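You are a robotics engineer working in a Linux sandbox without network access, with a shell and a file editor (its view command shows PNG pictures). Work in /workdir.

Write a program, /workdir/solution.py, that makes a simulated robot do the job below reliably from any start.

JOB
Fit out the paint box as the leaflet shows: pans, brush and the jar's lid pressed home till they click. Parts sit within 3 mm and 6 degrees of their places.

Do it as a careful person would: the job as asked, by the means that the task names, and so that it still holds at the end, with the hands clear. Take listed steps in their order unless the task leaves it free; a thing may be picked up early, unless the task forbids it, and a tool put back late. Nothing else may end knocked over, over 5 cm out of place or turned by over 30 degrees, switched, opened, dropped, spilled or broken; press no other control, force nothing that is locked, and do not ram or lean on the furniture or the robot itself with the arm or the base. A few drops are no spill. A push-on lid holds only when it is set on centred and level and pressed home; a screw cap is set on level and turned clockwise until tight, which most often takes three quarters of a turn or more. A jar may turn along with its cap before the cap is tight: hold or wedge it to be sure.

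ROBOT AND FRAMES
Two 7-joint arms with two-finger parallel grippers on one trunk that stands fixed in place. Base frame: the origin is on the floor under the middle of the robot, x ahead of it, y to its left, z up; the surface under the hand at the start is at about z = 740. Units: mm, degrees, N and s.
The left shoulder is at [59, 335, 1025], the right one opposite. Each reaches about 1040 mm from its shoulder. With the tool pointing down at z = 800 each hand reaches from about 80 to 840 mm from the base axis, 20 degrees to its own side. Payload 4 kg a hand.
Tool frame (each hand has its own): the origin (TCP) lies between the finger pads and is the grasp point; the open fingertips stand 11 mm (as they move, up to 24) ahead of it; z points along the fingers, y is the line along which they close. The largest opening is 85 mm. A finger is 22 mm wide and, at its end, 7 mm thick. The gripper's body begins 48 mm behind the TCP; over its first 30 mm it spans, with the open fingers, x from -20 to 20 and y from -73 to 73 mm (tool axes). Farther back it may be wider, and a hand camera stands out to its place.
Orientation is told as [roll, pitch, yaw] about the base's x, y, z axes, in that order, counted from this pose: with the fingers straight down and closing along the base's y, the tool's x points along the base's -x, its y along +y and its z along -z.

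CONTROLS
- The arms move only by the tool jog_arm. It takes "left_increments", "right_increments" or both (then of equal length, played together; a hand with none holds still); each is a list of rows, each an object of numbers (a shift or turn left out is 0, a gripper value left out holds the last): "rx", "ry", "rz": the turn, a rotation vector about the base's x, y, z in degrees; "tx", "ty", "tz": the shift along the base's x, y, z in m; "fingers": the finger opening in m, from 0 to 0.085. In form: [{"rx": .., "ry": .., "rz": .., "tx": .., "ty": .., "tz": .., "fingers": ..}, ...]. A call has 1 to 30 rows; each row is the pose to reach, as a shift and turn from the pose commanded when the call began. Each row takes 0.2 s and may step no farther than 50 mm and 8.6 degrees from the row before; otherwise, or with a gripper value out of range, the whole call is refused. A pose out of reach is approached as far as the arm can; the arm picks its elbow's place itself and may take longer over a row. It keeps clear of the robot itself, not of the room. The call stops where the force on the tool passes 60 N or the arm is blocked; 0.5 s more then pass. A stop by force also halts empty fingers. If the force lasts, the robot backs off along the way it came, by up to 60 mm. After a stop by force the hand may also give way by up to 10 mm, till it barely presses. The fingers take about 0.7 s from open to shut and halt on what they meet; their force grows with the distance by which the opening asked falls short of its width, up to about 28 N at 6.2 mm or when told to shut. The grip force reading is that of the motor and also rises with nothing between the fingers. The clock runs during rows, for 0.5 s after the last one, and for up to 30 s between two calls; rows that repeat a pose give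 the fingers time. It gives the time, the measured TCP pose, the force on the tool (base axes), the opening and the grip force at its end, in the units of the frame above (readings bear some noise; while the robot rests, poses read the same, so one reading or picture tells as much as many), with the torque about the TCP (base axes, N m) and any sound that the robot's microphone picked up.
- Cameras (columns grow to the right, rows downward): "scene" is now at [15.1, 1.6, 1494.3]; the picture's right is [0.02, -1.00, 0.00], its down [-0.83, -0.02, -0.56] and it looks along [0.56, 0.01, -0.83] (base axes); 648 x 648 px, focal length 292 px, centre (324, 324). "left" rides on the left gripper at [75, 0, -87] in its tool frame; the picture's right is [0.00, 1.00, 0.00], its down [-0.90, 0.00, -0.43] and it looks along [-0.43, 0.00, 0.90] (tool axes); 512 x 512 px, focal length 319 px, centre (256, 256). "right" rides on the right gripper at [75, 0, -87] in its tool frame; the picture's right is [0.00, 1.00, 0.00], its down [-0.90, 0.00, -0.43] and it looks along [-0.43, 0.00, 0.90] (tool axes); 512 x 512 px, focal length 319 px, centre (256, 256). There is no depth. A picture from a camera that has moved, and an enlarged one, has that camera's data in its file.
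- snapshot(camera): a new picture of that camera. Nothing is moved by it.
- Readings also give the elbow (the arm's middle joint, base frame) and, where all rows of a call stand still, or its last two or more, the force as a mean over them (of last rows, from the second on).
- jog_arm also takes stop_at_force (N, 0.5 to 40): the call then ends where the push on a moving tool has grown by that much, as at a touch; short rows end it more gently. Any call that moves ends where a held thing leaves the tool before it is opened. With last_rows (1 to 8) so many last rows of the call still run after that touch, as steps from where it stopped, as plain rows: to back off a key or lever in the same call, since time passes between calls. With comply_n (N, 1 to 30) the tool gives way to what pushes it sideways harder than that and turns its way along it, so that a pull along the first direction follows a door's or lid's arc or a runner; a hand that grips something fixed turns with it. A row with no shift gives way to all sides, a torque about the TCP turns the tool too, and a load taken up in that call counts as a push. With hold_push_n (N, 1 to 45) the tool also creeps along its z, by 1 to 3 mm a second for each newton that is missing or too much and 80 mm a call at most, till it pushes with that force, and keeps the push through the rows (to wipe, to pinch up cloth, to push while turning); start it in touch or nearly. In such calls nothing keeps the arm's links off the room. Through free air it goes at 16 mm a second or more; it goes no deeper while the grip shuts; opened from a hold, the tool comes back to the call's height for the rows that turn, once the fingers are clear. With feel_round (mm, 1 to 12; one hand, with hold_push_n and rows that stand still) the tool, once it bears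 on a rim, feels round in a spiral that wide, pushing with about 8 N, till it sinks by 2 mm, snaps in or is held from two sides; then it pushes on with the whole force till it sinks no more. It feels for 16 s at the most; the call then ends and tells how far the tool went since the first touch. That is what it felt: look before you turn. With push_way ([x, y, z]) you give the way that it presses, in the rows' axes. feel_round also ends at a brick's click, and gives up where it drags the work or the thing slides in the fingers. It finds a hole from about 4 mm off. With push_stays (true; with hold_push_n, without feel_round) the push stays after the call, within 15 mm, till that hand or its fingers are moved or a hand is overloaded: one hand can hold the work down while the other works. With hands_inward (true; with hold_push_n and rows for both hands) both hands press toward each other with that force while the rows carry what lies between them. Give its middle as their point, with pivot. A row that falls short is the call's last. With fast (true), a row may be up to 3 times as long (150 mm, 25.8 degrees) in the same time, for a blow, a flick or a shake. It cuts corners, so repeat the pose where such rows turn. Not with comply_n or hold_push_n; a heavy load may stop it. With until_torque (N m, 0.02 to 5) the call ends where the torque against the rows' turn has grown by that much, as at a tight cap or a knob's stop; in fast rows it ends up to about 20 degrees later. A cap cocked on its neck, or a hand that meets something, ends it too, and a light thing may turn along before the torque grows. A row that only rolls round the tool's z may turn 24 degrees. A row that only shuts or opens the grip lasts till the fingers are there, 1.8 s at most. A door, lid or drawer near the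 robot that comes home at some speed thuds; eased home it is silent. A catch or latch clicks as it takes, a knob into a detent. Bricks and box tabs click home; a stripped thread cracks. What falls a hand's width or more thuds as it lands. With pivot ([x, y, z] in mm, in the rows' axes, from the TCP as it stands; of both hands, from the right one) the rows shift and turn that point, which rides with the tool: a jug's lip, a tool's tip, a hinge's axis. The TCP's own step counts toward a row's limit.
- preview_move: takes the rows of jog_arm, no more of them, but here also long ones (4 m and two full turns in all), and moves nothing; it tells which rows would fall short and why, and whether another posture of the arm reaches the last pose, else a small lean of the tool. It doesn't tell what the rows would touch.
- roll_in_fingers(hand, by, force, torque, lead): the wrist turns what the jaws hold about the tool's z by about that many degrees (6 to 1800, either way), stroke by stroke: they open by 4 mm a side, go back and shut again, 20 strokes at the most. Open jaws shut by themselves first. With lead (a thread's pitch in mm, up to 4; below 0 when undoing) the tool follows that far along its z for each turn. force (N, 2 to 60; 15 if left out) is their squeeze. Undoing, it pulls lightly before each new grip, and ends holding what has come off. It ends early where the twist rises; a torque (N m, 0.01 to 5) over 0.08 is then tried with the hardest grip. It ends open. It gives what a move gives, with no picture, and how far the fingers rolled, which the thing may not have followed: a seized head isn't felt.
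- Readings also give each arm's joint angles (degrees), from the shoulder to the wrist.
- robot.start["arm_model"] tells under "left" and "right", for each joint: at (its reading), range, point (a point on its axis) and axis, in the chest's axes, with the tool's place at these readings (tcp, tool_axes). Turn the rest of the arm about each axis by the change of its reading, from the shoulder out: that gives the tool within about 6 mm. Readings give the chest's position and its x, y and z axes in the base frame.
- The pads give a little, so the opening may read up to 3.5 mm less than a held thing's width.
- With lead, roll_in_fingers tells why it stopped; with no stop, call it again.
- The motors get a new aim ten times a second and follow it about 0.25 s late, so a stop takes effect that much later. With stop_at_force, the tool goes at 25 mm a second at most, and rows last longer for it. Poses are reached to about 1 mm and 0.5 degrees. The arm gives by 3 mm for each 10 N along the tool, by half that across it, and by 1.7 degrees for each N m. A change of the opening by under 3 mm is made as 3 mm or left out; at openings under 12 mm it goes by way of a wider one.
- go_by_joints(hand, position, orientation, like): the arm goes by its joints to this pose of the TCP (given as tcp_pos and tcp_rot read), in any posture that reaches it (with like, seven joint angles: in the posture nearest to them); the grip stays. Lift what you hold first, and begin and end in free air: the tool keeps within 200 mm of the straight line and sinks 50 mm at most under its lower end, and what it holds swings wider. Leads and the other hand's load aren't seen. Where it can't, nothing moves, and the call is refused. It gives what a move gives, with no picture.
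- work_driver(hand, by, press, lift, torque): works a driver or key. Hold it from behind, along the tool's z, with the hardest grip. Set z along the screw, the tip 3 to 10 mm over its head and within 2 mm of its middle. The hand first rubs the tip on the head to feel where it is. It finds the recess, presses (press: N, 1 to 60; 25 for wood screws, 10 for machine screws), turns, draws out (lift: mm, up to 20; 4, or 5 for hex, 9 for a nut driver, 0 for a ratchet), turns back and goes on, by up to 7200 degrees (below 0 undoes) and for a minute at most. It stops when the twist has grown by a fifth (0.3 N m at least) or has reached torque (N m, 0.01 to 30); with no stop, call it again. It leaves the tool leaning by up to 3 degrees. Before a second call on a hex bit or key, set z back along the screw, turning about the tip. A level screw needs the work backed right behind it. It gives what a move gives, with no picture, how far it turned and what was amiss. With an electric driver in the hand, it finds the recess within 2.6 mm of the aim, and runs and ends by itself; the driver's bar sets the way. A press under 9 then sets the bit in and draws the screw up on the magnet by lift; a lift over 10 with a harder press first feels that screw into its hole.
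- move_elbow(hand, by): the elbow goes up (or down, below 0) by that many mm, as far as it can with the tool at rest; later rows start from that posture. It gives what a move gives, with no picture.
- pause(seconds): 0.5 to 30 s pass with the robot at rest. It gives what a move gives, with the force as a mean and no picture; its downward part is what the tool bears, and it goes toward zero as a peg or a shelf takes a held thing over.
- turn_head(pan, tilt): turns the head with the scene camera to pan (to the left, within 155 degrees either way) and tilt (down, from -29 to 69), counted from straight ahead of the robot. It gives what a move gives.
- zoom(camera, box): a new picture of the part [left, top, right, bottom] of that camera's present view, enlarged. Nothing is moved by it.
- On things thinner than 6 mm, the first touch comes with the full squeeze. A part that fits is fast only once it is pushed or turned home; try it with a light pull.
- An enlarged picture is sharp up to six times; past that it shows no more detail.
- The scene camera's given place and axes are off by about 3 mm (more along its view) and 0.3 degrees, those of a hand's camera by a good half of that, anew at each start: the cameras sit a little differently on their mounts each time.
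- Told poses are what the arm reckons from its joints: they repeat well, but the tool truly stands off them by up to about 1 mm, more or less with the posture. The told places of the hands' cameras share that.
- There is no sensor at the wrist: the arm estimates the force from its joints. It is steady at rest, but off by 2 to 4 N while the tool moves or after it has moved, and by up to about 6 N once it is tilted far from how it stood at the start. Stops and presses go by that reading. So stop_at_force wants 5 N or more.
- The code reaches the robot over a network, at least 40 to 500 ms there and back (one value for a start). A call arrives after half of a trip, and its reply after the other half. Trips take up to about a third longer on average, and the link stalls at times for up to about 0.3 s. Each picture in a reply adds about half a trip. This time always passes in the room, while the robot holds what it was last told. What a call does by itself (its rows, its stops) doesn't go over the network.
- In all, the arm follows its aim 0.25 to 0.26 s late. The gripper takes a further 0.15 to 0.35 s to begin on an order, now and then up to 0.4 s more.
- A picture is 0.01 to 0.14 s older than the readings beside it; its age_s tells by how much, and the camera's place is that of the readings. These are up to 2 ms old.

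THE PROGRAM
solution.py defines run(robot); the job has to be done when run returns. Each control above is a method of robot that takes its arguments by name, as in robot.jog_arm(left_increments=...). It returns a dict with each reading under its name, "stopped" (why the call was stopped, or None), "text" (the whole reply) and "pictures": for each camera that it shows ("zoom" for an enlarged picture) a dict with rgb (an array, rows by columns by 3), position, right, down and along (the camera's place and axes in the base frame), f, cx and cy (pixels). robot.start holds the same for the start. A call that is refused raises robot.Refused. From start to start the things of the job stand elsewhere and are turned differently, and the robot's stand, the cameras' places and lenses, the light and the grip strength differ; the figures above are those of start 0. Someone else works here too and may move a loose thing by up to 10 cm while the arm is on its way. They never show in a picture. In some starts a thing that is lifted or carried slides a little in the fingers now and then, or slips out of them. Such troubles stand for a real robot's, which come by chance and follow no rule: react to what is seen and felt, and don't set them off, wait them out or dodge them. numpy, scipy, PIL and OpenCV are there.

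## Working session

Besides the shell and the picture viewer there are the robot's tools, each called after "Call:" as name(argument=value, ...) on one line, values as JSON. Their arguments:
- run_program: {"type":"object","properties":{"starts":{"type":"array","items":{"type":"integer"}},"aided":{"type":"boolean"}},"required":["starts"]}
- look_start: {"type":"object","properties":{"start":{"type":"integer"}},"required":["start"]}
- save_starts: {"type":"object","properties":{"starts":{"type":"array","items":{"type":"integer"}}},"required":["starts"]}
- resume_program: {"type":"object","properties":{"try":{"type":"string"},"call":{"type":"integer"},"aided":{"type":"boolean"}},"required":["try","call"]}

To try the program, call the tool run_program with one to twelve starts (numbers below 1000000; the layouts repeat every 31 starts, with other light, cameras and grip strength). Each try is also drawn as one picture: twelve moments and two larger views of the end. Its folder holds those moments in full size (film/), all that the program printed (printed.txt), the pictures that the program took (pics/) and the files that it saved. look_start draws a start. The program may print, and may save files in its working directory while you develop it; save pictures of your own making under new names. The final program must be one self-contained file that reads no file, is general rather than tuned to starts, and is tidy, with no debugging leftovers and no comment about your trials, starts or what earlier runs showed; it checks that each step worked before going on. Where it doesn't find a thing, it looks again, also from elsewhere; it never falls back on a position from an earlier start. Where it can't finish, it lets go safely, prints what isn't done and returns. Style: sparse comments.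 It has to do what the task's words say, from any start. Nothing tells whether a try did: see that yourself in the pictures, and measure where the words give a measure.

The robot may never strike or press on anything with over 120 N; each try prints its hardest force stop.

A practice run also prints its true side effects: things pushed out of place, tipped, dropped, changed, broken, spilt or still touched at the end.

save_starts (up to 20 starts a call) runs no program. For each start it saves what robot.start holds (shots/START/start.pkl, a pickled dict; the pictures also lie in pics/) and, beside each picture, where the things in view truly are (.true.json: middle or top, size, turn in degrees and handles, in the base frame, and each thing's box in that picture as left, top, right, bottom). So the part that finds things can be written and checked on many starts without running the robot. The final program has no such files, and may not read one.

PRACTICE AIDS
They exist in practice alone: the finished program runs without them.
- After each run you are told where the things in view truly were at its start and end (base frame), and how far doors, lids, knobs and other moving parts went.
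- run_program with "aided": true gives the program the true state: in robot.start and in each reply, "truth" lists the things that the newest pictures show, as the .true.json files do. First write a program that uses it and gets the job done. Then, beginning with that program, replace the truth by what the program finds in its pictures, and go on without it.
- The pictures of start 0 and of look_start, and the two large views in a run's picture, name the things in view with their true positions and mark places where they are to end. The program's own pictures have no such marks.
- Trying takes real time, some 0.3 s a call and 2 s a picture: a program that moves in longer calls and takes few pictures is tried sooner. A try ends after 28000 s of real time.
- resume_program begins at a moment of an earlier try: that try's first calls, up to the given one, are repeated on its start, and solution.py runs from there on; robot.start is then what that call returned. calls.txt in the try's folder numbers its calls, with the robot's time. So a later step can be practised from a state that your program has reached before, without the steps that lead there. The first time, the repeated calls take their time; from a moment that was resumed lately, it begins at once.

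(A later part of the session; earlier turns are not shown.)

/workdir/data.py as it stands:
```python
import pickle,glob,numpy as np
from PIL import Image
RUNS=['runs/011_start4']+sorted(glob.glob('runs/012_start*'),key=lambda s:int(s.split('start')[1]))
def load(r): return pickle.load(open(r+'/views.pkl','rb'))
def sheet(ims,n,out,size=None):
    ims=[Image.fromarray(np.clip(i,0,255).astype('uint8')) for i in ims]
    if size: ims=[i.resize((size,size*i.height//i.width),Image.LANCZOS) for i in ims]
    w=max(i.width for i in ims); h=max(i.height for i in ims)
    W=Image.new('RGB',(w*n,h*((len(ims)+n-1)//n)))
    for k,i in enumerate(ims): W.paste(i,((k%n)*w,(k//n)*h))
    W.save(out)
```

```bash
cd /workdir; cat src/c_models.py src/d_find.py
```

```text
# ---------------------------------------------------------------- the things of the job

# The box's frame: origin under its middle, x towards the row of cells, y to the first cell.
BOARD_Z, TABLE_Z = 746.0, 740.0
FLOOR = 4.0
CELLS = [(42.1, (3.5 - i) * 32.8) for i in range(8)]
JAR_POCKET, DISH_POCKET = (-25.5, -94.3), (-15.5, 61.6)
CLIPS = [(-56.0, 6.0), (-56.0, 70.0)]


def box_model():
    edges, solids = [], [cuboid((-72, 72), (-138, 138), (0, FLOOR))]

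    def wall(xs, ys, top, sides, bright=1):
        solid = cuboid(xs, ys, (0, top))
        solids.append(solid)
        low, high = np.array(solid.low), np.array(solid.high)
        across = int(np.argmin((high - low)[:2]))
        inset = 2 * np.eye(3)[1 - across]
        for side in sides:
            a, b = low + inset, high - inset
            a[across] = b[across] = (high if side > 0 else low)[across]
            out = side * np.eye(3)[across]
            edges.append(edge((*a[:2], top), (*b[:2], top), UP if bright > 0 else -out, -bright * out, gap=4))
            edges.append(edge((*a[:2], 5), (*b[:2], 5), out, out, gap=4))

    for x, y in CELLS:
        wall((x - 26.9, x - 22.94), (y - 14.5, y + 14.5), 10, (-1, 1))
        wall((x + 22.94, x + 26.9), (y - 14.5, y + 14.5), 10, (-1,))
    for i in range(9):
        y = (i - 4) * 32.8
        wall((19.2, 65), (y - 1.93, y + 1.93), 10, (1,) if i == 0 else (-1,) if i == 8 else (-1, 1))
    for (x, y), hx, hy, top in ((JAR_POCKET, 21.35, 21.35, 14.3), (DISH_POCKET, 24.5, 60.3, 10.1)):
        for s in (-1, 1):
            wall((x - hx, x + hx), (y + s * hy, y + s * (hy + 2.9)), top, (-1, 1))
            for t in (-1, 1):
                wall((x + t * hx, x + t * (hx + 2.9)), (y + s * 12, y + s * (hy + 2.9)), top, (-1, 1))
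    wall((-72, -68.8), (-135, 135), 8.2, (1,), -1)
    for s in (-1, 1):
        wall((-68, 14), (s * 134.9, s * 138), 8.2, (-s,), -1)
    solids += [cuboid((x - 6, x + 6), (y - 3, y + 3), (0, 14)) for x, y in CLIPS]
    return np.concatenate(edges), solids


BOX_EDGES, BOX_SOLIDS = box_model()
BOARD = cuboid((-180, 140), (-380, 380), (-6, 0))
BRUSH_RESTS = [cuboid((-116, -96), (y - 5, y + 5), (0, 13)) for y in (-228, -292)]

# The leaflet's frame: origin amid the row of pans in its view from above, on the leaning sheet.
SWATCH_PITCH, SWATCH_HEIGHT = 14.6, 55.5
LEAFLET = Solid(turn(y=28.8), (-3, -78, -65), (40, 348, 243))
SHEET = apply(LEAFLET.pose, [(0, -75, -62), (0, 345, -62), (0, 345, 240), (0, -75, 240)])
LEAFLET_EDGES = np.concatenate([edge(a, b, (-1, 0, 1), SHEET.mean(0) - (a + b) / 2, BLUE, 10)
                                for a, b in zip(SHEET, np.roll(SHEET, 1, 0))])


@dataclass(eq=False)
class Kind:
    """A sort of part. Its origin is on top of the gripped body; in the box the fingers close along its x."""
    edges: np.ndarray
    solids: list
    patch: tuple  # half sizes of the face that it is spotted by, and the gap to the background
    search: np.ndarray  # twists tried on a rough pose
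    sigma: tuple  # how far a fit may stray from it
    height: float  # of the origin over the foot
    symmetry: float  # the least turn that leaves it alike
    widths: tuple  # along x and, if it can be held so, along y
    dip: float  # how far under the origin the fingertips go
    sink: float  # from first meeting its place to home
    clicks: bool
    press_span: float = 0  # the opening with which the fingertips press on it
    core: tuple = ()  # solids that hide its own edges


def brush_edges():
    rows = [edge((-1.2, 80, 0), (1.2, 80, 0), UP, (0, -1, 0), PAINT, 0.3)]
    profile = [(79, 1.7), (60, 2.75), (50, 3.1), (40, 3.3), (20, 3.4), (-38, 3.4)]
    for s in (-1, 1):
        rows += [edge((s * r0, y0, 0), (s * r1, y1, 0), UP, (-s, 0, 0), PAINT, 3)
                 for (y0, r0), (y1, r1) in zip(profile, profile[1:])]
        rows.append(edge((s * 3.2, -42, 0), (s * 3.1, -60, 0), UP, (-s, 0, 0), BLUE, 3))
    rows.append(edge((-1.5, -40, 3.2), (1.5, -40, 3.2), UP, (0, 1, 0), PAINT, 0.35))
    rows.append(edge((-1.5, -61.7, 2.9), (1.5, -61.7, 2.9), UP, (0, 1, 0), BLUE, 0.35))
    return np.concatenate(rows)


PAN = Kind(
    edges=np.concatenate([outline(21.2, 12.72, 0, 1, 1, PAINT), outline(20.95, 12.47, -0.97, -1, 1, PAINT),
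                          outline(22.5, 13.97, -0.05, -1, 1, BLUE, gap=2), outline(22.4, 13.9, 0, 1, 1, gap=2),
                          outline(21.3, 12.73, -14, 1, gap=3)]),
    solids=[cuboid((-22.5, 22.5), (-14, 14), (-14, 0))], patch=(19, 10.5, 4),
    search=grid((6, 1), (6, 1), (6, 6), 0, 0, (12, 3)), sigma=(9, 9, 6, 10, 10, 12),
    height=14, symmetry=180, widths=(45, 28), dip=7, sink=6, clicks=True, press_span=36)
BRUSH = Kind(
    edges=brush_edges(), solids=[cuboid((-3.5, 3.5), (-80, 80), (-3.5, 3.5))], patch=(2.5, 55, 3),
    search=grid((4, 0.7), (10, 1), (6, 3), 0, 0, (4, 0.5)), sigma=(5, 8, 4, 1, 0.01, 5),
    height=3.5, symmetry=360, widths=(7,), dip=2.3, sink=6, clicks=True)
DISH = Kind(
    edges=np.concatenate([outline(23.95, 60, 0, -1, 1, BLUE, gap=3), outline(23.65, 59.7, 0, 1, 1, gap=3),
                          outline(23.65, 59.65, -16, 1, gap=4), *(ring(17.43, 0, y, count=36) for y in (-38, 0, 38))]),
    solids=[cuboid((-24, 24), (-60, 60), (-16, 0))], patch=(21, 56, 6),
    search=grid((7.5, 1.25), (7.5, 1.25), (6, 3), 0, 0, (4, 1)), sigma=(6, 6, 6, 5, 5, 5),
    height=16, symmetry=180, widths=(48,), dip=7.5, sink=6, clicks=False, press_span=38)
JAR = Kind(
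    edges=np.concatenate([ring(11.96, 10.07, sign=-1), ring(14.1, 10.07, count=30), outline(21, 21, 0, -1, gap=2),
                          outline(20.4, 20.4, 0.27, 1, 1, gap=2), outline(20.6, 20.6, -28, 1, corner=5, gap=3)]),
    solids=[cuboid((-21, 21), (-21, 21), (-28, 0)), cuboid((-11, 11), (-11, 11), (0, 10))], patch=(17, 17, 20),
    search=grid((12, 1.2), (12, 1.2), (6, 3), 0, 0, (9, 3)), sigma=(6, 6, 6, 4, 4, 8),
    height=28, symmetry=90, widths=(42,), dip=13, sink=10, clicks=False, press_span=34,
    core=(cuboid((-19, 19), (-19, 19), (-27, -1)), cuboid((-10, 10), (-10, 10), (-1, 9))))
LID = Kind(
    edges=np.concatenate([ring(18, -0.3, faces=-1, sign=1, tint=BLUE, count=80),
                          ring(18.05, 0.1, faces=1, sign=1, count=80), ring(17.95, -12.8, faces=1)]),
    solids=[cuboid((-x, x), (-y, y), (-12.8, 0)) for x, y in ((17.5, 9), (14, 14), (9, 17.5))], patch=(12, 12, 8),
    search=grid((7, 1), (7, 1), (6, 3), 0, 0, 0), sigma=(6, 6, 6, 10, 10, 0.01),
    height=12.8, symmetry=15, widths=(36,), dip=9, sink=8, clicks=True)
PAN_PAINT = ~PAN.edges[:, 4].any(1)
BRUSH_HUE, JAR_HUE = 358, 203


@dataclass(eq=False)
class Part:
    name: str
    kind: Kind
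    home: np.ndarray  # in the box's frame
    hue: float = None
    pose: np.ndarray = None
    clicked: bool = False
    seated: bool = False

    @cached_property
    def edges(self):
        """The kind's edges; those marked PAINT respond to the part's hue."""
        edges = self.kind.edges.copy()
        if self.hue is not None:
            colour = cv2.cvtColor(np.float32([[[self.hue, 1, 1]]]), cv2.COLOR_HSV2RGB)[0, 0]
            edges[~edges[:, 4].any(1), 4] = (colour - colour.mean()) / norm(colour - colour.mean())
        return edges

    def solids(self, pose=None):
        pose = self.pose if pose is None else pose
        return [] if pose is None else [solid.moved(pose) for solid in self.kind.solids]


def parts_in_order(hues):
    pans = [Part(f"pan {i + 1}", PAN, shift(*cell, FLOOR + PAN.height), hue)
            for i, (cell, hue) in enumerate(zip(CELLS, hues))]
    return pans + [Part("brush", BRUSH, shift(*np.mean(CLIPS, axis=0), 9.3), BRUSH_HUE),
                   Part("mixing dish", DISH, shift(*DISH_POCKET, FLOOR + DISH.height)),
                   Part("jar", JAR, shift(*JAR_POCKET, FLOOR + JAR.height), JAR_HUE),
                   Part("lid", LID, shift(*JAR_POCKET, 44))]


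# ---------------------------------------------------------------- finding things

class Plan:
    """A picture laid flat on the level plane through a point; what blockers hide is blank."""

    def __init__(self, view, middle, reach, blockers=(), step=2.0):
        self.step = step
        span = np.arange(-reach, reach, step)
        self.points = np.stack(np.meshgrid(span, span, [0.0], indexing="ij"), -1)[:, :, 0] + middle
        pixels = view.project(self.points)
        self.shown = view.inside(pixels)
        for solid in blockers:
            self.shown[self.shown] = ~solid.hides(self.points[self.shown], view.eye, 1)
        if not self.shown.any():
            raise NotSeen("the place is out of view")
        self.rgb = view.sample(pixels)
        self.hue, self.saturation, _ = cv2.split(cv2.cvtColor(self.rgb, cv2.COLOR_RGB2HSV))

    def likeness(self, hue):
        if hue is None:
            light = np.log(self.rgb[..., 2] + 10)
            return np.where(self.shown, light, np.median(light[self.shown]))
        return self.shown * self.saturation * np.exp(-0.5 * (wrap(self.hue - hue) / 9) ** 2)

    def match(self, signal, groups, yaws, count=3):
        """The poses, best first, at which the first group of rectangles outshines each other group."""
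        size = len(signal)

        def mean(image, x, y, hx, hy):
            blurred = cv2.blur(image, (2 * int(hy / self.step) + 1, 2 * int(hx / self.step) + 1))
            return np.roll(blurred, (-round(x / self.step), -round(y / self.step)), (0, 1))

        scores = []
        for yaw in yaws:
            m = cv2.getRotationMatrix2D((size / 2, size / 2), -float(yaw), 1)
            turned = cv2.warpAffine(np.float32(signal), m, (size, size), borderMode=cv2.BORDER_REPLICATE)
            means = [sum(mean(turned, *rectangle) for rectangle in group) / len(group) for group in groups]
            scores.append(cv2.warpAffine(means[0] - np.max(means[1:], axis=0), m, (size, size),
                                         flags=cv2.WARP_INVERSE_MAP | cv2.INTER_LINEAR))
        best = np.max(scores, axis=0) * self.shown
        peaks = np.argwhere((best == ndimage.maximum_filter(best, round(40 / self.step))) & (best > 0.08))
        peaks = sorted(map(tuple, peaks), key=lambda p: -best[p])[:count]
        return [(shift(*self.points[p]) @ turn(z=yaws[np.argmax([s[p] for s in scores])]), best[p]) for p in peaks]

    def patches(self, hue, hx, hy, gap):
        sides = [[side] for s in (-1, 1) for side in ((s * (hx + gap + 3), 0, 3, hy), (0, s * (hy + gap + 3), hx, 3))]
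        yaws = np.linspace(0, 180, round(max(hx, hy) ** 0.5 * 6), endpoint=False) if hx != hy else [0, 45]
        return self.match(self.likeness(hue), [[(0, 0, hx, hy)]] + sides, yaws)


def fit_box(view, guess, blockers, reach, sigma=(5, 5, 5, 1, 1, 1), contents=()):
    edges = np.concatenate([BOX_EDGES] + [carried(part.edges[PAN_PAINT][::2], part.home)
                                          for part in contents if part.kind is PAN])
    solids = BOX_SOLIDS + [solid for part in contents for solid in part.solids(shift(z=-1) @ part.home)]
    steps = grid((reach, 1), (reach, 1), (min(reach // 3, 4) * 1.5, 1.5), 0, 0, (min(reach // 3, 3), 0.5))
    step, _ = EdgeScan(view, edges, guess, solids, blockers, reach + 8).search(steps)
    pose, share = refine(view, edges, guess @ twist(step), sigma, solids, blockers, guess)
    if share < 0.45:
        raise NotSeen("the box doesn't show")
    return pose, share


def find_box(view, middle):
    fits = []
    for guess, _ in Plan(view, (*middle, BOARD_Z + 8), 600, step=4).patches(None, 62, 128, 8):
        for flip in (0, 180):
            with suppress(NotSeen):
                fits.append(fit_box(view, guess @ shift(z=-8) @ turn(z=flip), (), 12))
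    if not fits:
        raise NotSeen("the box isn't found")
    return max(fits, key=lambda fit: fit[1])[0]


def white_of(view, box):
    """The colour of the box's bare floor, scaled to a mean of one."""
    pixels = view.project(apply(box, list(itertools.product(range(-55, 10, 8), range(-60, -8, 8), [FLOOR]))))
    if not view.inside(pixels).any():
        raise NotSeen("the box's floor is out of view")
    colour = np.median(view.sample(pixels[view.inside(pixels)][None])[0], axis=0)
    return colour / colour.mean()


def read_leaflet(view, box):
    """Finds the leaflet by the row of pans in its view from above; gives its pose and their hues."""
    middles = (3.5 - np.arange(8)) * SWATCH_PITCH
    groups = [[(0, y, 7, 4) for y in middles], [(0, y + SWATCH_PITCH / 2, 7, 1) for y in middles],
              [(24, 0, 3, 55)], [(-24, 0, 3, 55)]]
    plan = Plan(view, (*apply(box, (190, 0, 0))[:2], TABLE_Z + SWATCH_HEIGHT), 400, step=1.4)
    for row, _ in plan.match(plan.saturation * plan.shown, groups, yaw_of(box) + np.arange(-12, 13, 2)):
        spots = apply(row, [[(x, y + dy, 0) for x in range(-6, 7, 2) for dy in (-2, 0, 2)] for y in middles])
        colours = np.median(view.sample(view.project(spots)), axis=1)
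        hues, saturation, _ = cv2.cvtColor(colours[None], cv2.COLOR_RGB2HSV)[0].T
        if saturation.min() > 0.3 and np.sort(abs(wrap(hues - hues[:, None])))[:, 1].min() > 12:
            scan = EdgeScan(view, LEAFLET_EDGES, row, (), (), 60)
            step, _ = scan.search(grid((12, 2), (12, 2), 0, 0, 0, (9, 0.5)))
            return refine(view, LEAFLET_EDGES, row @ twist(step), (9, 9, 3, 0.2, 1, 3), spans=(6, 3, 2))[0], hues.tolist()
    raise NotSeen("the leaflet can't be read")


def fit_part(view, part, guess, blockers, sigma):
    """Fits a lying part's pose near a guess; gives it and the share of its edges that were found."""
    kind, edges = part.kind, part.edges
    pose = guess @ twist(EdgeScan(view, edges, guess, kind.core, blockers, 16).search(kind.search)[0])
    if kind is PAN:
        pose, _ = refine(view, edges[PAN_PAINT], pose, sigma, (), blockers, spans=(4, 2.5, 1.5, 1))
        return refine(view, edges, pose, sigma, (), blockers, guess, spans=(0.8, 0.5, 0.4, 0.3))
    return refine(view, edges, pose, sigma, kind.core, blockers, guess, spans=(2.5, 1.5, 1.0, 0.6, 0.4, 0.3))


def best_fit(view, part, guesses, blockers, sigma):
    best = None, 0.0
    for guess in guesses:
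        with suppress(NotSeen):
            best = max(best, fit_part(view, part, guess, blockers, sigma), key=lambda fit: fit[1])
        if best[1] > 0.85:
            break
    return best


def find_part(view, part, middle, reach, blockers):
    """Where a part lies, taken as level, and a score for that."""
    kind, found = part.kind, []
    plan = Plan(view, (*middle, BOARD_Z + (9 if kind is BRUSH else kind.height - 1)), reach, blockers)
    for spot, score in plan.patches(part.hue, *kind.patch):
        if kind is BRUSH:
            guesses = [spot @ turn(z=a) @ shift(y=-y) for y in (10, 25) for a in (0, 180)]
        else:
            guesses = [spot @ turn(z=a) for a in (range(0, 90, 18) if kind is JAR else [0])]
        pose, share = best_fit(view, part, guesses, blockers, np.minimum(kind.sigma, (20, 20, 1, 1, 1, 20)))
        if pose is not None:
            found.append((score * (share ** 2 if part.hue is None else (1 + share) / 2), pose))
    score, pose = max(found, key=lambda item: item[0], default=(0, None))
    if score < 0.17:
        raise NotSeen(f"{part.name} isn't seen")
    return pose, score


def fit_closely(view, part, rough, blockers):
    """A part's pose in all six freedoms, from an enlarged picture."""
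    tilts = [turn()] + [turn(z=a) @ turn(x=13) @ turn(z=-a) for a in range(0, 360, 60) if part.kind is not BRUSH]
    return best_fit(view, part, [rough @ tilt for tilt in tilts], blockers, part.kind.sigma)


def fit_held(view, part, hand, load, blockers):
    """A held part's pose in the hand. It can only slide and swivel between the pads."""
    edges = carried(part.edges, load)
    core = [solid.moved(load) for solid in part.kind.core]
    best, merit = None, 0.45
    for swivel in (0, -12, 12, -24, 24):
        with suppress(NotSeen):
            guess = hand @ shift(z=-15) @ turn(y=swivel) @ shift(z=15)
            scan = EdgeScan(view, edges, guess, core, blockers, 16)
            pose = guess @ twist(scan.search(grid((8, 0.8), (0.8, 0.8), (6, 1), 0, (6, 2), (1, 1)))[0])
            pose, share = refine(view, edges, pose, (5, 0.7, 5, 1, 4, 1), core, blockers, hand)
            share -= abs(untwist(inv(hand) @ pose)[4]) / 120
            if share > merit:
                best, merit = pose, share
        if merit > 0.8:
            break
    if best is None:
        raise NotSeen(f"{part.name} doesn't show in the hand")
    return inv(hand) @ best @ load, merit


def mount_from(sightings):
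    """A hand camera's mounting error and the box's pose, from (view, the box as fitted in it)."""
    def misfit(v):
        box = shift(v[6], v[7], BOARD_Z) @ turn(z=v[8])
        errors = [untwist(inv(box) @ view.told @ twist(v[:6]) @ inv(view.pose) @ seen) for view, seen in sightings]
        return np.r_[np.ravel(np.divide(errors, (0.4, 0.4, 0.4, 0.1, 0.1, 0.1))), v[:6] / (1.5, 1.5, 2, 0.2, 0.2, 0.2)]

    first = sightings[0][1]
    v = least_squares(misfit, np.r_[np.zeros(6), first[:2, 3], yaw_of(first)]).x
    if abs(misfit(v)).max() > 5:
        raise NotSeen("the views of the box disagree")
    return twist(v[:6]), shift(v[6], v[7], BOARD_Z) @ turn(z=v[8])
```

```bash
cd /workdir; cat src/e_arm.py
```

```text
# ---------------------------------------------------------------- the robot

# A hand's frame: origin at the TCP, z back along the fingers, y the way they close, the camera towards -x.
WRIST = 309.5
REACH = 724.0
PAD = 11.0
HAND_CAMERA = cuboid((-92, -45), (-24, 24), (72, 115))


def fingertip(opening):
    return 11 + 57.15 * (math.sqrt(1 - (opening / 114.3 - 0.0932) ** 2) - 0.7598)


def hand_solids(opening):
    tip, half = -fingertip(opening), opening / 2
    solids = [cuboid((-20, 20), (-73, 73), (48, 78)), cuboid((-45, 45), (-50, 50), (78, 200))]
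    for s in (-1, 1):
        solids += [cuboid((-PAD, PAD), (s * half, s * (half + 7.5)), (tip, tip + 20)),
                   cuboid((-14, 14), (s * half, s * (half + 17)), (tip + 20, tip + 38)),
                   cuboid((-20, 20), (s * half, s * (half + 31)), (tip + 38, 48))]
    return solids


@cache
def hand_points(opening):
    return np.concatenate([solid.skin(5 if solid.low[2] < -5 else 20) for solid in hand_solids(opening) + [HAND_CAMERA]])


@dataclass
class Grip:
    pose: np.ndarray  # of the hand in the part's frame
    width: float
    lean: float
    fits_box: bool


@cache
def grips(kind):
    """The ways to hold a kind of part, with the hand leaning about the line along which it closes."""
    found = []
    for across, width in enumerate(kind.widths):
        for yaw, lean in itertools.product(np.arange(0, 360, min(kind.symmetry, 180)), range(-32, 33, 4)):
            slope = math.tan(math.radians(abs(lean)))
            if kind.dip < 9 * slope:
                continue
            # The patch where pad and part overlap is centred on the part.
            length = min(2 * PAD, kind.dip / (slope + 1e-9))
            rest = kind.dip - length * slope
            side, corner = math.copysign(1, lean), length * (kind.dip + 2 * rest) / (3 * (kind.dip + rest))
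            pose = (turn(z=yaw + 90 * (1 - across)) @ shift(side * corner, 0, -kind.dip) @ turn(y=lean)
                    @ shift(-side * PAD, 0, fingertip(width)))
            found.append(Grip(pose, width, lean, not across and abs(lean) <= 20))
    return found


class Link:
    """The robot's controls and its newest readings."""

    def __init__(self, robot):
        self.robot, self.readings = robot, dict(robot.start)
        self.clicks = self.pops = 0

    def call(self, control, **arguments):
        try:
            reply = getattr(self.robot, control)(**arguments)
        except self.robot.Refused as why:
            raise Trouble(f"{control} was refused: {why}") from None
        self.readings.update(reply)
        heard = str(reply.get("heard"))
        self.clicks += "snap" in heard or "click" in heard
        self.pops += "pop" in heard
        return reply


class Camera:
    def __init__(self, link, name):
        self.link, self.name, self.mount, self.white = link, name, np.eye(4), 1.0
        self.whole = View(link.robot.start["pictures"][name])

    def snapshot(self):
        self.whole = View(self.link.call("snapshot", camera=self.name)["pictures"][self.name], self.mount, self.white)
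        return self.whole

    def zoom(self, points):
        """An enlarged picture that holds these points, as they would show in the last whole one."""
        pixels, full = self.whole.project(points), len(self.whole.rgb)
        size = int(np.clip(np.ptp(pixels, axis=0).max(), full / 5, full))
        left, top = (int(u) for u in ((pixels.min(0) + pixels.max(0) - size) / 2).clip(0, full - size))
        reply = self.link.call("zoom", camera=self.name, box=[left, top, left + size, top + size])
        return View(reply["pictures"]["zoom"], self.mount, self.white)


class Arm:
    def __init__(self, link, side):
        self.link, self.side, self.sign = link, side, 1 if side == "left" else -1
        self.shoulder = np.add(link.readings["chest position"], (59, self.sign * 335, 0))
        self.rest = shift(420, self.sign * 500, 950) @ turn(z=self.sign * 90)
        self.camera = Camera(link, side)
        self.lens = inv(self.pose) @ self.camera.whole.told
        self.held, self.load = None, None  # the part in the fingers and its pose in the hand

    def reading(self, name):
        return self.link.readings[f"{self.side}_{name}"]

    @property
    def pose(self):
        pose = shift(*self.reading("tcp_pos"))
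        pose[:3, :3] = Rotation.from_euler("xyz", self.reading("tcp_rot"), degrees=True).as_matrix()
        return pose

    def solids(self):
        return [solid.moved(self.pose) for solid in hand_solids(self.reading("opening") + 2)]

    def zoom(self, points):
        return self.camera.zoom(apply(self.camera.whole.told @ inv(self.pose @ self.lens), points))

    def yaw(self, pose):
        """A pose's yaw, counted the way round that the last joint can turn."""
        return self.sign * ((self.sign * yaw_of(pose) + 40) % 360 - 40)

    def strain(self, pose, reach=REACH):
        """How near the arm is to its limits at a pose; infinite beyond them."""
        wrist = pose[:3, 3] + WRIST * pose[:3, 2] - self.shoulder
        length = norm(wrist)
        roll = self.sign * (self.yaw(pose) - math.degrees(math.atan2(wrist[1], wrist[0])))
        if not (300 < length < reach and 15 < roll < 260 and pose[2, 2] > 0.72):
            return math.inf
        return max(0, length - 700) / 4 + max(0, abs(roll - 135) - 80) / 8

    def aimed(self, point, yaw, height):
        """A pose over a point, leaning towards the shoulder as far as it must to reach."""
        way = point[:2] - self.shoulder[:2]
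        axis = np.array([way[1], -way[0]]) / norm(way)
        for lean in range(0, 44, 4):
            pose = shift(*point) @ turn(*(lean * axis)) @ turn(z=yaw) @ shift(z=height)
            if self.strain(pose, REACH - 10) < math.inf:
                return pose
        raise Trouble(f"the {self.side} hand can't look there")

    def between(self, start, goal, step):
        """Poses from start to goal, at most step mm and 7 degrees apart."""
        a, b = (np.r_[untwist(p @ turn(z=-self.yaw(p))), self.yaw(p)] for p in (start, goal))
        count = math.ceil(max(norm((b - a)[:3]) / step, (norm((b - a)[3:6]) + abs(b[6] - a[6])) / 7, 1))
        return [twist(v[:6]) @ turn(z=v[6]) for v in np.linspace(a, b, count + 1)[1:]]

    def jog(self, poses, opening=None, **options):
        start, rows = self.pose, []
        for pose in poses:
            step = np.r_[(pose - start)[:3, 3] / 1000, untwist(pose @ inv(start))[3:]]
            rows.append(dict(zip(("tx", "ty", "tz", "rx", "ry", "rz"), step.tolist())))
            if opening is not None:
                rows[-1]["fingers"] = opening / 1000
        reply = self.link.call("jog_arm", **{f"{self.side}_increments": rows}, **options)
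        if self.held and self.reading("opening") < min(self.held.kind.widths) - 4.5:
            self.held.pose, self.held = self.pose @ self.load, None
            raise Trouble("the part slipped out of the fingers")
        return reply["stopped"]

    def move(self, *goals, opening=None):
        """Goes through free air by way of these poses."""
        poses = []
        for start, goal in zip((self.pose, *goals), goals):
            poses += self.between(start, goal, 35) + [goal]
        for first in range(0, len(poses) - 1, 22):
            some = poses[:-1][first:first + 22]
            stopped = self.jog(some, opening)
            if stopped or norm((self.pose - some[-1])[:3, 3]) > 12:
                raise Trouble(f"the {self.side} arm didn't get there ({stopped or 'out of reach'})")

    def feel(self, goal, force, step=1.5):
        """Goes towards a pose till the push has grown by force; tells whether it did."""
        start = self.pose
        step = max(step, norm((goal - start)[:3, 3]) / 28)
        return bool(self.jog(self.between(start, goal, step), stop_at_force=force))

    def fingers(self, opening):
        self.jog([self.pose], opening)

    def straighten(self):
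        """Takes the resting pose, in the posture that the reach checks assume."""
        self.link.call("go_by_joints", hand=self.side, position=self.rest[:3, 3].tolist(),
                       orientation=[0, 0, self.sign * 90], like=[-40, 20, -20, 103, 8, 59, 107])
```

```bash
cd /workdir; cat src/f_job.py; cat dbg.py; cat lg.sh
```

```text
# ---------------------------------------------------------------- the job

TABLE = cuboid((-1000, 2000), (-2000, 2000), (0, TABLE_Z))
STANDOFF = 45.0


def alike(kind, pose):
    """The poses in which a part looks as it does in this one."""
    return [pose @ turn(z=a) for a in np.arange(0, 360, kind.symmetry)]


def around(pose, kind, margin):
    return np.concatenate([Solid(pose, np.subtract(s.low, (margin, margin, 2)), np.add(s.high, (margin, margin, 2))).skin(500)
                           for s in kind.solids])


@dataclass
class Pick:
    arm: Arm
    grip: Grip
    opening: float
    spot: np.ndarray = None  # where the part is set down to be taken anew; None if it goes straight home


class Job:
    def __init__(self, robot):
        self.link = Link(robot)
        self.arms = [Arm(self.link, "left"), Arm(self.link, "right")]
        self.scene = Camera(self.link, "scene")
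        self.berth = None  # where the box stands, give or take its play
        self.box, self.leaflet, self.parts = None, None, []

    # ------------------------------------------------------------ what stands where

    def fixtures(self):
        return [solid.moved(self.berth) for solid in BOX_SOLIDS + BRUSH_RESTS] + [LEAFLET.moved(self.leaflet)]

    def ground(self):
        return [TABLE.moved(shift(z=-1.5)), BOARD.moved(self.berth @ shift(z=-1.5))]

    def others(self, part):
        return [solid for other in self.parts if other is not part for solid in other.solids()]

    def obstacles(self, part):
        return self.ground() + self.fixtures() + self.others(part)

    def blockers(self, part):
        """What may hide a part, or pass for it."""
        solids = [LEAFLET.moved(self.leaflet)] + [solid for arm in self.arms for solid in arm.solids()]
        if part.hue is None:
            solids += [BOX_SOLIDS[0].moved(self.box @ shift(z=6))]
            solids += [s for other in self.parts if other.kind is DISH and other is not part for s in other.solids()]
        return solids

    def miss(self, part, pose):
        """How far a pose is from the part's home, as a twist there."""
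        home = self.box @ part.home
        return min((untwist(inv(home) @ same) for same in alike(part.kind, pose)), key=lambda v: abs(v[5]))

    # ------------------------------------------------------------ moving about

    def travel(self, arm, goal, opening=None):
        """Goes to a pose by the lowest clear way, so that what slips has not far to fall."""
        points = hand_points(5 * math.ceil(max(opening or 0, arm.reading("opening")) / 5))
        if arm.held:
            points = np.concatenate([points] + [solid.skin(6) for solid in arm.held.solids(arm.load)])
        solids, start = self.obstacles(arm.held), arm.pose

        def raised(pose, height):
            return shift(z=max(0, BOARD_Z + height - apply(pose, points)[:, 2].min())) @ pose

        for back, height in itertools.product((0, 80, 160), (28, 36, 45, 55, 70, 100, 140)):
            route = [raised(start, height), raised(goal, height)]
            if back:
                route[1:1] = [shift(x=-back) @ pose for pose in route]
            poses = [pose for a, b in zip(route, route[1:]) for pose in arm.between(a, b, 10)]
            if all(arm.strain(pose, REACH + 14) < math.inf and clearance(apply(pose, points), solids, 9) > 8
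                   for pose in poses):
                arm.move(*[pose for pose in route if norm(pose - start) > 1 and norm(pose - goal) > 1], goal, opening=opening)
                return
        raise Trouble(f"the {arm.side} hand finds no clear way")

    def park(self, arm):
        if norm((arm.pose - arm.rest)[:3, 3]) > 20:
            self.travel(arm, arm.rest, 85)

    def use(self, arm):
        self.park(self.arms[1 - self.arms.index(arm)])

    # ------------------------------------------------------------ looking

    def begin(self):
        for arm in self.arms:
            arm.straighten()
        for tilt in (48, 40, 56):
            with suppress(NotSeen):
                self.link.call("turn_head", pan=0, tilt=tilt)
                self.scene.snapshot()
                view = self.scene.zoom([(660, -380, BOARD_Z), (660, 380, BOARD_Z)])
                self.box = find_box(view, (630, 0))
                self.scene.white = white_of(view, self.box)
                view = self.scene.zoom(apply(self.box, [(160, -290, 0), (160, 290, 0), (300, 0, 270)]))
                self.leaflet, hues = read_leaflet(view, self.box)
                break
        else:
            raise NotSeen("the box or its leaflet isn't found")
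        self.parts = parts_in_order(hues)
        rough = self.box
        self.berth = shift(*rough[:2, 3], BOARD_Z) @ turn(z=yaw_of(rough))
        for arm in self.arms:
            self.calibrate(arm)
        error = shift(*(self.box - rough)[:2, 3])
        self.scene.mount = inv(view.told) @ error @ view.told
        self.leaflet = error @ self.leaflet
        self.survey()

    def calibrate(self, arm):
        """Finds the hand camera's mounting error and colour cast from views of the box."""
        self.use(arm)
        for yaws in ((30, 170), (60, 150), (45, 110, 180)):
            with suppress(NotSeen):
                sightings = []
                for yaw in yaws:
                    point = apply(self.box, (30 * math.cos(math.radians(yaw)), 50 * arm.sign, 0))
                    self.travel(arm, arm.aimed(point, yaw * arm.sign, 120), 85)
                    view = arm.camera.snapshot()
                    seen, _ = fit_box(view, self.box, arm.solids(), 15)
                    sightings.append((view, fit_box(view, seen, arm.solids(), 4)[0]))
                white = white_of(*sightings[0])
                arm.camera.mount, self.box = mount_from(sightings)
                arm.camera.white, self.berth = white, self.box
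                return
        raise NotSeen(f"the {arm.side} camera doesn't find the box")

    def survey(self):
        """Looks for all loose parts with the head camera."""
        for arm in self.arms:
            self.park(arm)
        views = [(self.scene.zoom([(630, y - 360, BOARD_Z), (630, y + 360, BOARD_Z)]), (630, y)) for y in (-290, 290)]
        for part in self.parts:
            if not part.seated:
                found = []
                for view, middle in views:
                    with suppress(NotSeen):
                        found.append(find_part(view, part, middle, 450, self.blockers(part)))
                part.pose = max(found, key=lambda item: item[1], default=[None])[0]

    def look_over(self, arm, part, point, yaw, height):
        """Looks for a part from above a point, and notes the parts that lie near it."""
        self.travel(arm, arm.aimed(point, yaw, height))
        view = arm.camera.snapshot()
        part.pose, _ = find_part(view, part, point[:2], 30 + height, self.blockers(part))
        for other in self.parts:
            if other is not part and not other.seated and other.pose is not None and apart(other.pose, part.pose) < 100:
                with suppress(NotSeen):
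                    other.pose, _ = find_part(view, other, other.pose[:2, 3], 100, self.blockers(other))

    def locate(self, part):
        """Finds a part with a hand camera: where it was last seen, then anywhere."""
        for again in (False, True):
            if again or part.pose is None:
                self.survey()
            if part.pose is None:
                break
            point, (arm, yaw) = part.pose[:3, 3], self.viewpoint(part)
            self.use(arm)
            for height in (130, 220):
                with suppress(NotSeen):
                    return self.look_over(arm, part, point, yaw, height)
                yaw = arm.sign * (60 if abs(yaw) > 110 else 150)
        for arm, x, y in itertools.product(self.arms, (480, 700), (80, 300, 520)):
            self.use(arm)
            with suppress(NotSeen):
                return self.look_over(arm, part, np.array([x, arm.sign * y, BOARD_Z]), arm.sign * 100, 220)
        raise NotSeen(f"{part.name} isn't found")

    def viewpoint(self, part):
        with suppress(Trouble):
            pick = self.plan(part)
            return pick.arm, pick.arm.yaw(part.pose @ pick.grip.pose)
        arm = self.arms[int(part.pose[1, 3] < 0)]
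        return arm, arm.sign * 90

    def look_closely(self, arm, part, margin=14):
        view = arm.zoom(around(part.pose, part.kind, margin))
        blockers = self.blockers(part)
        pose, share = fit_closely(view, part, part.pose, arm.solids())
        if share < 0.7:
            pose, share = fit_closely(view, part, find_part(view, part, part.pose[:2, 3], 100, blockers)[0], arm.solids())
        if share < 0.6:
            raise NotSeen(f"{part.name} isn't where it was")
        part.pose = min(alike(part.kind, pose), key=lambda same: norm(same - part.pose))

    def look_at_load(self, arm):
        view = arm.zoom(around(arm.pose @ arm.load, arm.held.kind, 10))
        load, _ = fit_held(view, arm.held, arm.pose, arm.load, arm.solids())
        if norm(untwist(inv(arm.load) @ load) / (1, 1, 1.5, 2, 2, 2)) > 1.3:
            arm.load = load

    def look_at_box(self, arm):
        contents = [part for part in self.parts if part.seated]
        blockers = arm.solids() + [solid for part in self.parts if not part.seated
                                   for solid in part.solids(arm.pose @ arm.load if part is arm.held else None)]
        self.box, _ = fit_box(arm.camera.snapshot(), self.berth, blockers, 3, (1.5, 1.5, 0.3, 0.1, 0.1, 0.3), contents)
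        for part in contents:
            part.pose = self.box @ part.home

    # ------------------------------------------------------------ choosing a grip

    def picks(self, part, pose):
        """The grips that each arm can reach at a pose, easiest first."""
        found = []
        for arm, grip in itertools.product(self.arms, grips(part.kind)):
            hand = pose @ grip.pose
            cost = arm.strain(hand) + arm.strain(hand @ shift(z=STANDOFF), REACH + 10) / 4 + abs(grip.lean) / 2
            if cost < math.inf:
                cost += min(norm((hand @ shift(z=STANDOFF) - arm.pose)[:3] * (30, 30, 30, 1)) / 8, 4)
                found.append((cost, arm, grip))
        return sorted(found, key=lambda item: item[0])

    def opening_for(self, hand, grip, solids):
        """The widest opening with which the fingers pass round a part, if there is one."""
        for room, least in ((16, 2), (10, 2), (6, 0.7)):
            points = hand_points(grip.width + room)
            if all(clearance(apply(hand @ shift(z=z), points), solids, 4) > least for z in (0, 15, 30)):
                return grip.width + room

    def homeward(self, part, arm, load):
        """The easiest pose of the hand that puts a part home, and its cost."""
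        hands = [home @ inv(load) for home in alike(part.kind, self.box @ part.home)]
        costs = [arm.strain(hand) + abs(arm.yaw(hand) - arm.sign * 90) / 20 for hand in hands]
        return hands[int(np.argmin(costs))], min(costs)

    def straight_home(self, part, pose, solids):
        ranked = [(cost + self.homeward(part, arm, inv(grip.pose))[1], arm, grip)
                  for cost, arm, grip in self.picks(part, pose) if grip.fits_box]
        for cost, arm, grip in sorted(ranked, key=lambda item: item[0]):
            if cost < math.inf and (opening := self.opening_for(pose @ grip.pose, grip, solids)):
                return Pick(arm, grip, opening)

    def free_spots(self, part):
        """Level poses with room round them, on the board before the box or else on the table."""
        box = self.berth
        for (x, z), y, yaw in itertools.product(((-128, BOARD_Z), (-260, TABLE_Z)), (0, 50, -50, 100, -100, 150, -150, 220, -220),
                                                (0, 90, 45, -45)):
            spot = shift(*apply(box, (x, y - box[1, 3], 0))[:2], z + part.kind.height) @ turn(z=yaw_of(box) + yaw)
            points = np.concatenate([solid.skin(10) for solid in part.solids(spot)])
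            if clearance(points, self.fixtures() + self.others(part), 25) > 22:
                yield spot

    def by_way_of(self, part, arm, grip, spots, solids):
        for spot in spots:
            hand = spot @ grip.pose
            if arm.strain(hand) < 6 and self.opening_for(hand, grip, solids):
                return spot

    def plan(self, part):
        solids = self.obstacles(part)
        if pick := self.straight_home(part, part.pose, solids):
            return pick
        spots = list(itertools.islice((spot for free in self.free_spots(part) for spot in (free, free @ turn(z=180))
                                       if self.straight_home(part, spot, solids)), 12))
        for _, arm, grip in self.picks(part, part.pose):
            if opening := self.opening_for(part.pose @ grip.pose, grip, solids):
                if (spot := self.by_way_of(part, arm, grip, spots, solids)) is not None:
                    return Pick(arm, grip, opening, spot)
        raise Trouble(f"no grip on {part.name} is free")

    # ------------------------------------------------------------ handling

    def take(self, part):
        self.locate(part)
        pick = self.plan(part)
        for _ in range(4):
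            arm = pick.arm
            self.use(arm)
            self.travel(arm, part.pose @ pick.grip.pose @ shift(z=STANDOFF), pick.opening)
            self.look_closely(arm, part)
            pick = self.plan(part)
            hand = part.pose @ pick.grip.pose
            off = untwist(inv(hand @ shift(z=STANDOFF)) @ arm.pose)
            if pick.arm is arm and norm(off[:3]) < 25 and norm(off[3:]) < 25:
                break
        else:
            raise Trouble(f"no steady grip on {part.name} is found")
        arm.move(hand @ shift(z=STANDOFF - 10), opening=pick.opening)
        if arm.feel(hand, 10, 4) and (inv(hand) @ arm.pose)[2, 3] > 1.5:
            raise Trouble(f"the fingers met something above {part.name}")
        if abs((inv(hand) @ arm.pose)[2, 3]) > 0.5:
            arm.move(hand)
        arm.fingers(0)
        if not -3.5 < arm.reading("opening") - pick.grip.width < 2.5:
            arm.fingers(pick.opening)
            raise Trouble(f"{part.name} isn't between the fingers as it should be")
        off = untwist(inv(arm.pose) @ hand) * (1, 0, 1, 0, 1, 0)
        arm.held, arm.load, part.clicked = part, twist(off) @ inv(pick.grip.pose), False
        return pick

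    def let_go(self, arm, room):
        part, arm.held = arm.held, None
        part.pose = arm.pose @ arm.load
        arm.fingers(arm.reading("opening") + room)
        arm.move(arm.pose @ shift(z=15), arm.pose @ shift(z=STANDOFF))

    def set_down(self, arm, spot):
        self.travel(arm, shift(z=28) @ spot @ inv(arm.load))
        with suppress(NotSeen):
            self.look_at_load(arm)
        hand = spot @ inv(arm.load)
        arm.move(shift(z=6) @ hand)
        arm.feel(shift(z=-9) @ hand, 6)
        self.let_go(arm, 10)

    def insert(self, arm, part):
        kind = part.kind
        self.travel(arm, shift(z=kind.sink + 18) @ self.homeward(part, arm, arm.load)[0])
        self.look_at_box(arm)
        self.look_at_load(arm)
        hand, cost = self.homeward(part, arm, arm.load)
        if cost == math.inf:
            raise Trouble(f"{part.name} has slid too far in the fingers")
        clicks = self.link.clicks
        arm.move(shift(z=kind.sink + 3) @ hand)
        arm.feel(shift(z=-6) @ hand, 7)
        if (arm.pose - hand)[2, 3] > kind.sink - 2.5 and self.link.clicks == clicks:
            arm.jog([arm.pose] * 5, hold_push_n=12, feel_round=3, push_way=[0, 0, -1])
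        if (arm.pose - hand)[2, 3] > kind.sink - 2.5 and self.link.clicks == clicks:
            raise Trouble(f"{part.name} doesn't go into its place")
        if kind.clicks and self.link.clicks == clicks:
            arm.feel(shift(z=-20) @ arm.pose, 22)
        self.let_go(arm, 4.5 if kind in (DISH, BRUSH) else 8)
        part.clicked = self.link.clicks > clicks
        self.check(arm, part)
        if not part.seated and self.in_place(part, kind.sink):
            self.press(arm, part)

    def in_place(self, part, proud):
        miss = self.miss(part, part.pose)
        return norm(miss[:2]) < 2.5 and -2.5 < miss[2] < proud and abs(miss[5]) < 4 and norm(miss[3:5]) < 3 * proud

    def check(self, arm, part):
        self.look_at_box(arm)
        self.look_closely(arm, part)
        part.seated = self.in_place(part, 2) and (part.clicked or not part.kind.clicks)

    def press(self, arm, part):
        """Pushes a part that sits in its place home with the fingertips."""
        opening, top = part.kind.press_span, self.box @ part.home
        hands = [top @ turn(z=yaw) @ turn(y=lean) @ shift(-np.sign(lean) * PAD, 0, fingertip(opening))
                 for lean in (0, 8, -8, 16, -16, 24, -24) for yaw in (90, -90)]
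        arm, hand = next((arm, hand) for arm in (arm, *self.arms) for hand in hands if arm.strain(hand) < math.inf)
        self.use(arm)
        clicks = self.link.clicks
        self.travel(arm, shift(z=part.kind.sink + 12) @ hand, opening)
        arm.feel(shift(z=-25) @ hand, 32 if part.kind.clicks else 8)
        arm.move(shift(z=10) @ hand, hand @ shift(z=STANDOFF))
        arm.fingers(60)
        part.clicked |= self.link.clicks > clicks
        self.check(arm, part)

    def advance(self, part):
        pick = self.take(part)
        if pick.spot is None:
            self.insert(pick.arm, part)
        else:
            self.set_down(pick.arm, pick.spot)

    def recover(self):
        for arm in self.arms:
            if arm.held:
                for spot in self.free_spots(arm.held):
                    if arm.strain(spot @ inv(arm.load)) < math.inf:
                        self.set_down(arm, spot)
                        break
            if arm.pose[2, 3] < BOARD_Z + 70:
                arm.move(shift(z=50) @ arm.pose)

    def fit_in(self, part):
        for _ in range(5):
            try:
                self.advance(part)
            except Trouble as why:
                print(f"{part.name}: {why}")
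                with suppress(Trouble):
                    self.recover()
            if part.seated:
                return
        raise Trouble(f"{part.name} can't be fitted")


def run(robot):
    job = Job(robot)
    try:
        job.begin()
        for part in job.parts:
            job.fit_in(part)
    except Trouble as why:
        print("Stopped:", why)
    for arm in job.arms:
        with suppress(Trouble):
            job.park(arm)
    missing = [part.name for part in job.parts if not part.seated]
    print("Not done: " + ", ".join(missing) if missing else "The paint box is fitted out.")


# ---- debug hooks (not part of the final file)
import pickle as _pk, time as _tm, traceback as _tb
np.set_printoptions(precision=2, suppress=True, linewidth=200)
_LOG = open("log.txt", "w", buffering=1); _N = [0]; _J = []; _REC = []
def _log(*a): print(*a, file=_LOG)
_call = Link.call
def _dcall(self, control, **k):
    r = _call(self, control, **k); _N[0] += 1
    if control == "jog_arm":
        h = "left" if "left_increments" in k else "right"; o = {a: b for a, b in k.items() if "incr" not in a}
        extra = [l.replace('tool went since the first touch','')[:120] for l in r["text"].split("\n") if not l.startswith(("left_", "right_", "chest", "head", "t:", h + " joints", "stopped"))]
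        _log(f"  #{_N[0]} t{r['t']:.0f} {h[0]} n{len(k[h + '_increments'])}", o or "", r[h + "_tcp_pos"], r[h + "_tcp_rot"], "F", r[h + "_force"], "op", r[h + "_opening"], str(r["stopped"]).split("): ")[-1][:24] if r["stopped"] else "", extra or "")
    elif control == "go_by_joints": _log(f"  #{_N[0]}", control, r[k["hand"] + "_joint angles"], r[k["hand"] + "_tcp_pos"], r["stopped"])
    else: _log(f"  #{_N[0]}", control, k, r.get("heard") or "")
    return r
Link.call = _dcall
def _truth(part, pose):
    T = _J[0].link.readings.get("truth") or []
    nm = {"brush": "travel brush", "jar": "water jar", "lid": "jar lid", "mixing dish": "mixing dish"}.get(part.name, "paint pan")
    c = apply(pose, [0, 0, {"brush": 0, "jar": -8.5}.get(part.name, -part.kind.height / 2)])
    T = [t for t in T if t["name"] == nm]
    if not T: return ""
    t = min(T, key=lambda t: norm(c - t["centre"])); return f"truth {t['centre']} y{t['yaw']} t{t['tilt']} err {c - t['centre']}"
def _wrapf(name, show):
    f = globals()[name]
    def g(*a, **k):
        t0 = _tm.time()
        try: r = f(*a, **k)
        except Trouble as e:
            _log(" ", name, "!!", e); _REC.append((_N[0], name, a, None)); raise
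        _log(" ", name, show(a, r), f"{_tm.time() - t0:.1f}s")
        if name in ("fit_held", "fit_box", "fit_closely"): _REC.append((_N[0], name, a, r))
        return r
    globals()[name] = g
_wrapf("fit_box", lambda a, r: (untwist(r[0]), round(float(r[1]), 2)))
_wrapf("find_part", lambda a, r: f"{a[1].name} {untwist(r[0])} s{r[1]:.2f}")
_wrapf("fit_closely", lambda a, r: f"{a[1].name} {None if r[0] is None else untwist(r[0])} q{r[1]:.2f} " + (_truth(a[1], r[0]) if r[0] is not None else ""))
_wrapf("fit_held", lambda a, r: f"{a[1].name} slip {untwist(r[0] @ inv(a[3]))} q{r[1]:.2f} " + _truth(a[1], a[2] @ r[0]))
_wrapf("mount_from", lambda a, r: (untwist(r[0]), untwist(r[1])))
def _wrapm(name, show=None):
    f = getattr(Job, name)
    def g(self, *a, **k):
        if not _J: _J.append(self)
        if not show: _log(name, [getattr(x, "name", getattr(x, "side", "")) for x in a])
        t0 = _tm.time()
        try: r = f(self, *a, **k)
        except Trouble as e: _log(" ", name, "!!", e); raise
        if show: _log(" ", name, show(self, a, r), f"{_tm.time() - t0:.1f}s")
        return r
    setattr(Job, name, g)
for _n in ("begin", "survey", "take", "insert", "set_down", "recover", "press"): _wrapm(_n)
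_wrapm("plan", lambda s, a, r: f"{r.arm.side} lean {r.grip.lean} w{r.grip.width} op{r.opening} yaw {r.arm.yaw(a[0].pose @ r.grip.pose):.0f} spot {None if r.spot is None else untwist(r.spot)[[0, 1, 5]]}")
_wrapm("miss", lambda s, a, r: f"{a[0].name} {r}")
_run = run
def run(robot):
    try: _run(robot)
    except Exception: _tb.print_exc(); _log(_tb.format_exc()); print(_tb.format_exc()[-1500:])
    def plain(x):
        if isinstance(x, View): return dict(view=1, rgb=np.float16(x.rgb) if 0 else np.uint8((x.rgb * 0.8).clip(0, 255)), told=x.told, pose=x.pose, f=x.f, centre=x.centre)
        if isinstance(x, Part): return dict(part=x.name, hue=x.hue)
        if isinstance(x, Solid): return dict(solid=(x.pose, x.low, x.high))
        if isinstance(x, (list, tuple)): return [plain(y) for y in x]
        return x
    _pk.dump(plain(_REC), open("rec.pkl", "wb"))
    print("calls", _N[0], "t", _J[0].link.readings["t"] if _J else 0)
#!/bin/bash
# lg.sh run pattern nlines [skip]
awk -v p="$2" -v m=$3 -v k=${4:-0} '$0~p{if(c++>=k)f=1} f{print; if(++n>=m)exit}' runs/$1/log.txt | sed 's/array//g; s/  */ /g; s/\.0,/,/g; s/stop_at_force/saf/' | cut -c1-${W:-190}
```

```bash
cd /workdir; ls; ls runs | tail -20; cat t10.py; cat dev.py; cat rec.py; cat lay.py
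```

```text
a1.py
a2.py
a3.py
a4.py
base.py
boxfits.pkl
build.py
calbox.py
calpart.py
collect.py
data.py
dbg.py
dev.py
dump.py
fitbox.py
lay.py
lg.sh
mont.py
pics
q.pkl
rec.py
runs
shots
solution.py
src
start0
t1.py
t10.py
t2.py
t3.py
t4.py
t5.py
t6.py
t7.py
t8.py
t9.py
tab.py
tri.py
v
x1.py
012_start25
012_start26
012_start28
012_start30
012_start7
012_start9
013_start7
014_start0
014_start4
014_start7
015_start0
015_start4
016_start0
016_start18
016_start2
016_start25
016_start4
016_start7
017_start0
018_start0
from dev import *
from lay import layout
import time,sys
class Rb:
    Refused=KeyError
for s in range(int(sys.argv[1]),31,2):
    rb=Rb();rb.start=pickle.load(open(f'shots/{s}/start.pkl','rb'));J=Job(rb);L=layout(s)
    B=[t for t in L if t['name']=='paint box'][0]['centre'];J.box=shift(B[0],B[1],746);J.leaflet=J.box@shift(188,-135,49.5)
    J.parts=parts_in_order([45,21,358,335,262,226,185,115]);P=[t for t in L if t['name']=='paint pan']
    for p in J.parts:
        nm={'brush':'travel brush','mixing dish':'mixing dish','jar':'water jar','lid':'jar lid'}.get(p.name)
        t=[t for t in L if t['name']==nm][0] if nm else P.pop() if P else None
        if t: p.pose=shift(*t['centre'])@turn(z=t['yaw']+90)@shift(z={'brush':0,'jar':8.5}.get(p.name,p.kind.height/2))
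    out=[];t0=time.time()
    for p in J.parts:
        if p.pose is None: continue
        o=''
        for i in range(3):
            try: k=J.plan(p)
            except Trouble as e: o+='FAIL';break
            o+=f"{k.arm.side[0].upper()}{k.grip.lean or ''}{'s' if k.grip.width==28 else ''}{'' if k.opening-k.grip.width==16 else '*'}"
            if k.spot is None: break
            p.pose=k.spot;o+='>'
        p.pose=J.box@p.home;p.seated=True;out.append(o)
    print(s,B[:2],' '.join(out),round(time.time()-t0,1))
import glob
def source(): return ''.join(open(f).read() for f in sorted(glob.glob('/workdir/src/[a-z]_*.py')))
exec(compile(source(),'sol','exec'),globals())
from data import *
np.set_printoptions(precision=2,suppress=True,linewidth=170)
def overlay(view,edges,pose,solids=(),blockers=(),im=None,col=(255,0,0)):
    if im is None: im=(np.clip(view.rgb/np.percentile(view.rgb,99.5),0,1)**.8*255).astype('uint8').copy()
    try: sc=EdgeScan(view,edges,pose,solids,blockers,1)
    except NotSeen: return im
    for u in sc.pixels: cv2.circle(im,tuple((u*16).astype(int)),12,col,-1,cv2.LINE_AA,4)
    return im
def told(p):
    T=shift(*p['tcp']);T[:3,:3]=Rotation.from_euler('xyz',p['rot'],degrees=True).as_matrix()@np.diag([-1.,1,-1]);return T
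def tipz(w): return 11+57.15*(math.sqrt(1-(w/114.3-.0932)**2)-.7598)
def fingers(T,w):
    t=tipz(w);L=[cuboid((-24,24),(-75,75),(-120,-44))]
    for s in(-1,1): L+=[cuboid((-11,11),(s*w/2,s*(w/2+8)),(t-20,t)),cuboid((-14,14),(s*w/2,s*(w/2+16)),(t-40,t-20)),cuboid((-20,20),(s*(w/2-10),s*75),(-50,t-40))]
    return [x.moved(T) for x in L]
FITS=pickle.load(open('/workdir/boxfits.pkl','rb'))
def vw(r,p):
    h=p.get('hand','scene');f=FITS[r]
    if h not in f['white']: return None
    return View(p,f['mount'].get(h,np.eye(4)),f['white'][h])
def hsv(c): return cv2.cvtColor(np.float32(c).reshape(1,1,3),cv2.COLOR_RGB2HSV)[0,0]
from dev import *
def unplain(x):
    if isinstance(x,dict) and 'view' in x:
        v=View.__new__(View);v.rgb=np.float32(x['rgb'])/0.8;v.told=x['told'];v.pose=x['pose'];v.eye=v.pose[:3,3];v.f=x['f'];v.centre=x['centre'];return v
    if isinstance(x,dict) and 'part' in x:
        p=[p for p in parts_in_order([0]*8) if p.name==x['part']][0];p.hue=x['hue'];return p
    if isinstance(x,dict) and 'solid' in x: return Solid(*x['solid'])
    if isinstance(x,list): return [unplain(y) for y in x]
    return x
def rec(run): return unplain(pickle.load(open(f'/workdir/runs/{run}/rec.pkl','rb')))
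def tile(ims,n,name):
    ims=[cv2.resize(i,(512,512)) if i.shape[0]!=512 else i for i in ims]
    while len(ims)%n: ims.append(np.zeros_like(ims[0]))
    cv2.imwrite(name,np.vstack([np.hstack(ims[i:i+n]) for i in range(0,len(ims),n)])[...,::-1])
import json,glob,numpy as np
def layout(s):
    L=[]
    for f in sorted(glob.glob(f'/workdir/shots/{s}/**/*.true.json',recursive=True)):
        j=json.load(open(f));j=j if isinstance(j,list) else j.get('things',j)
        for t in j:
            if not any(u['name']==t['name'] and np.linalg.norm(np.subtract(u['centre'],t['centre']))<3 for u in L): L.append(t)
    return L
```

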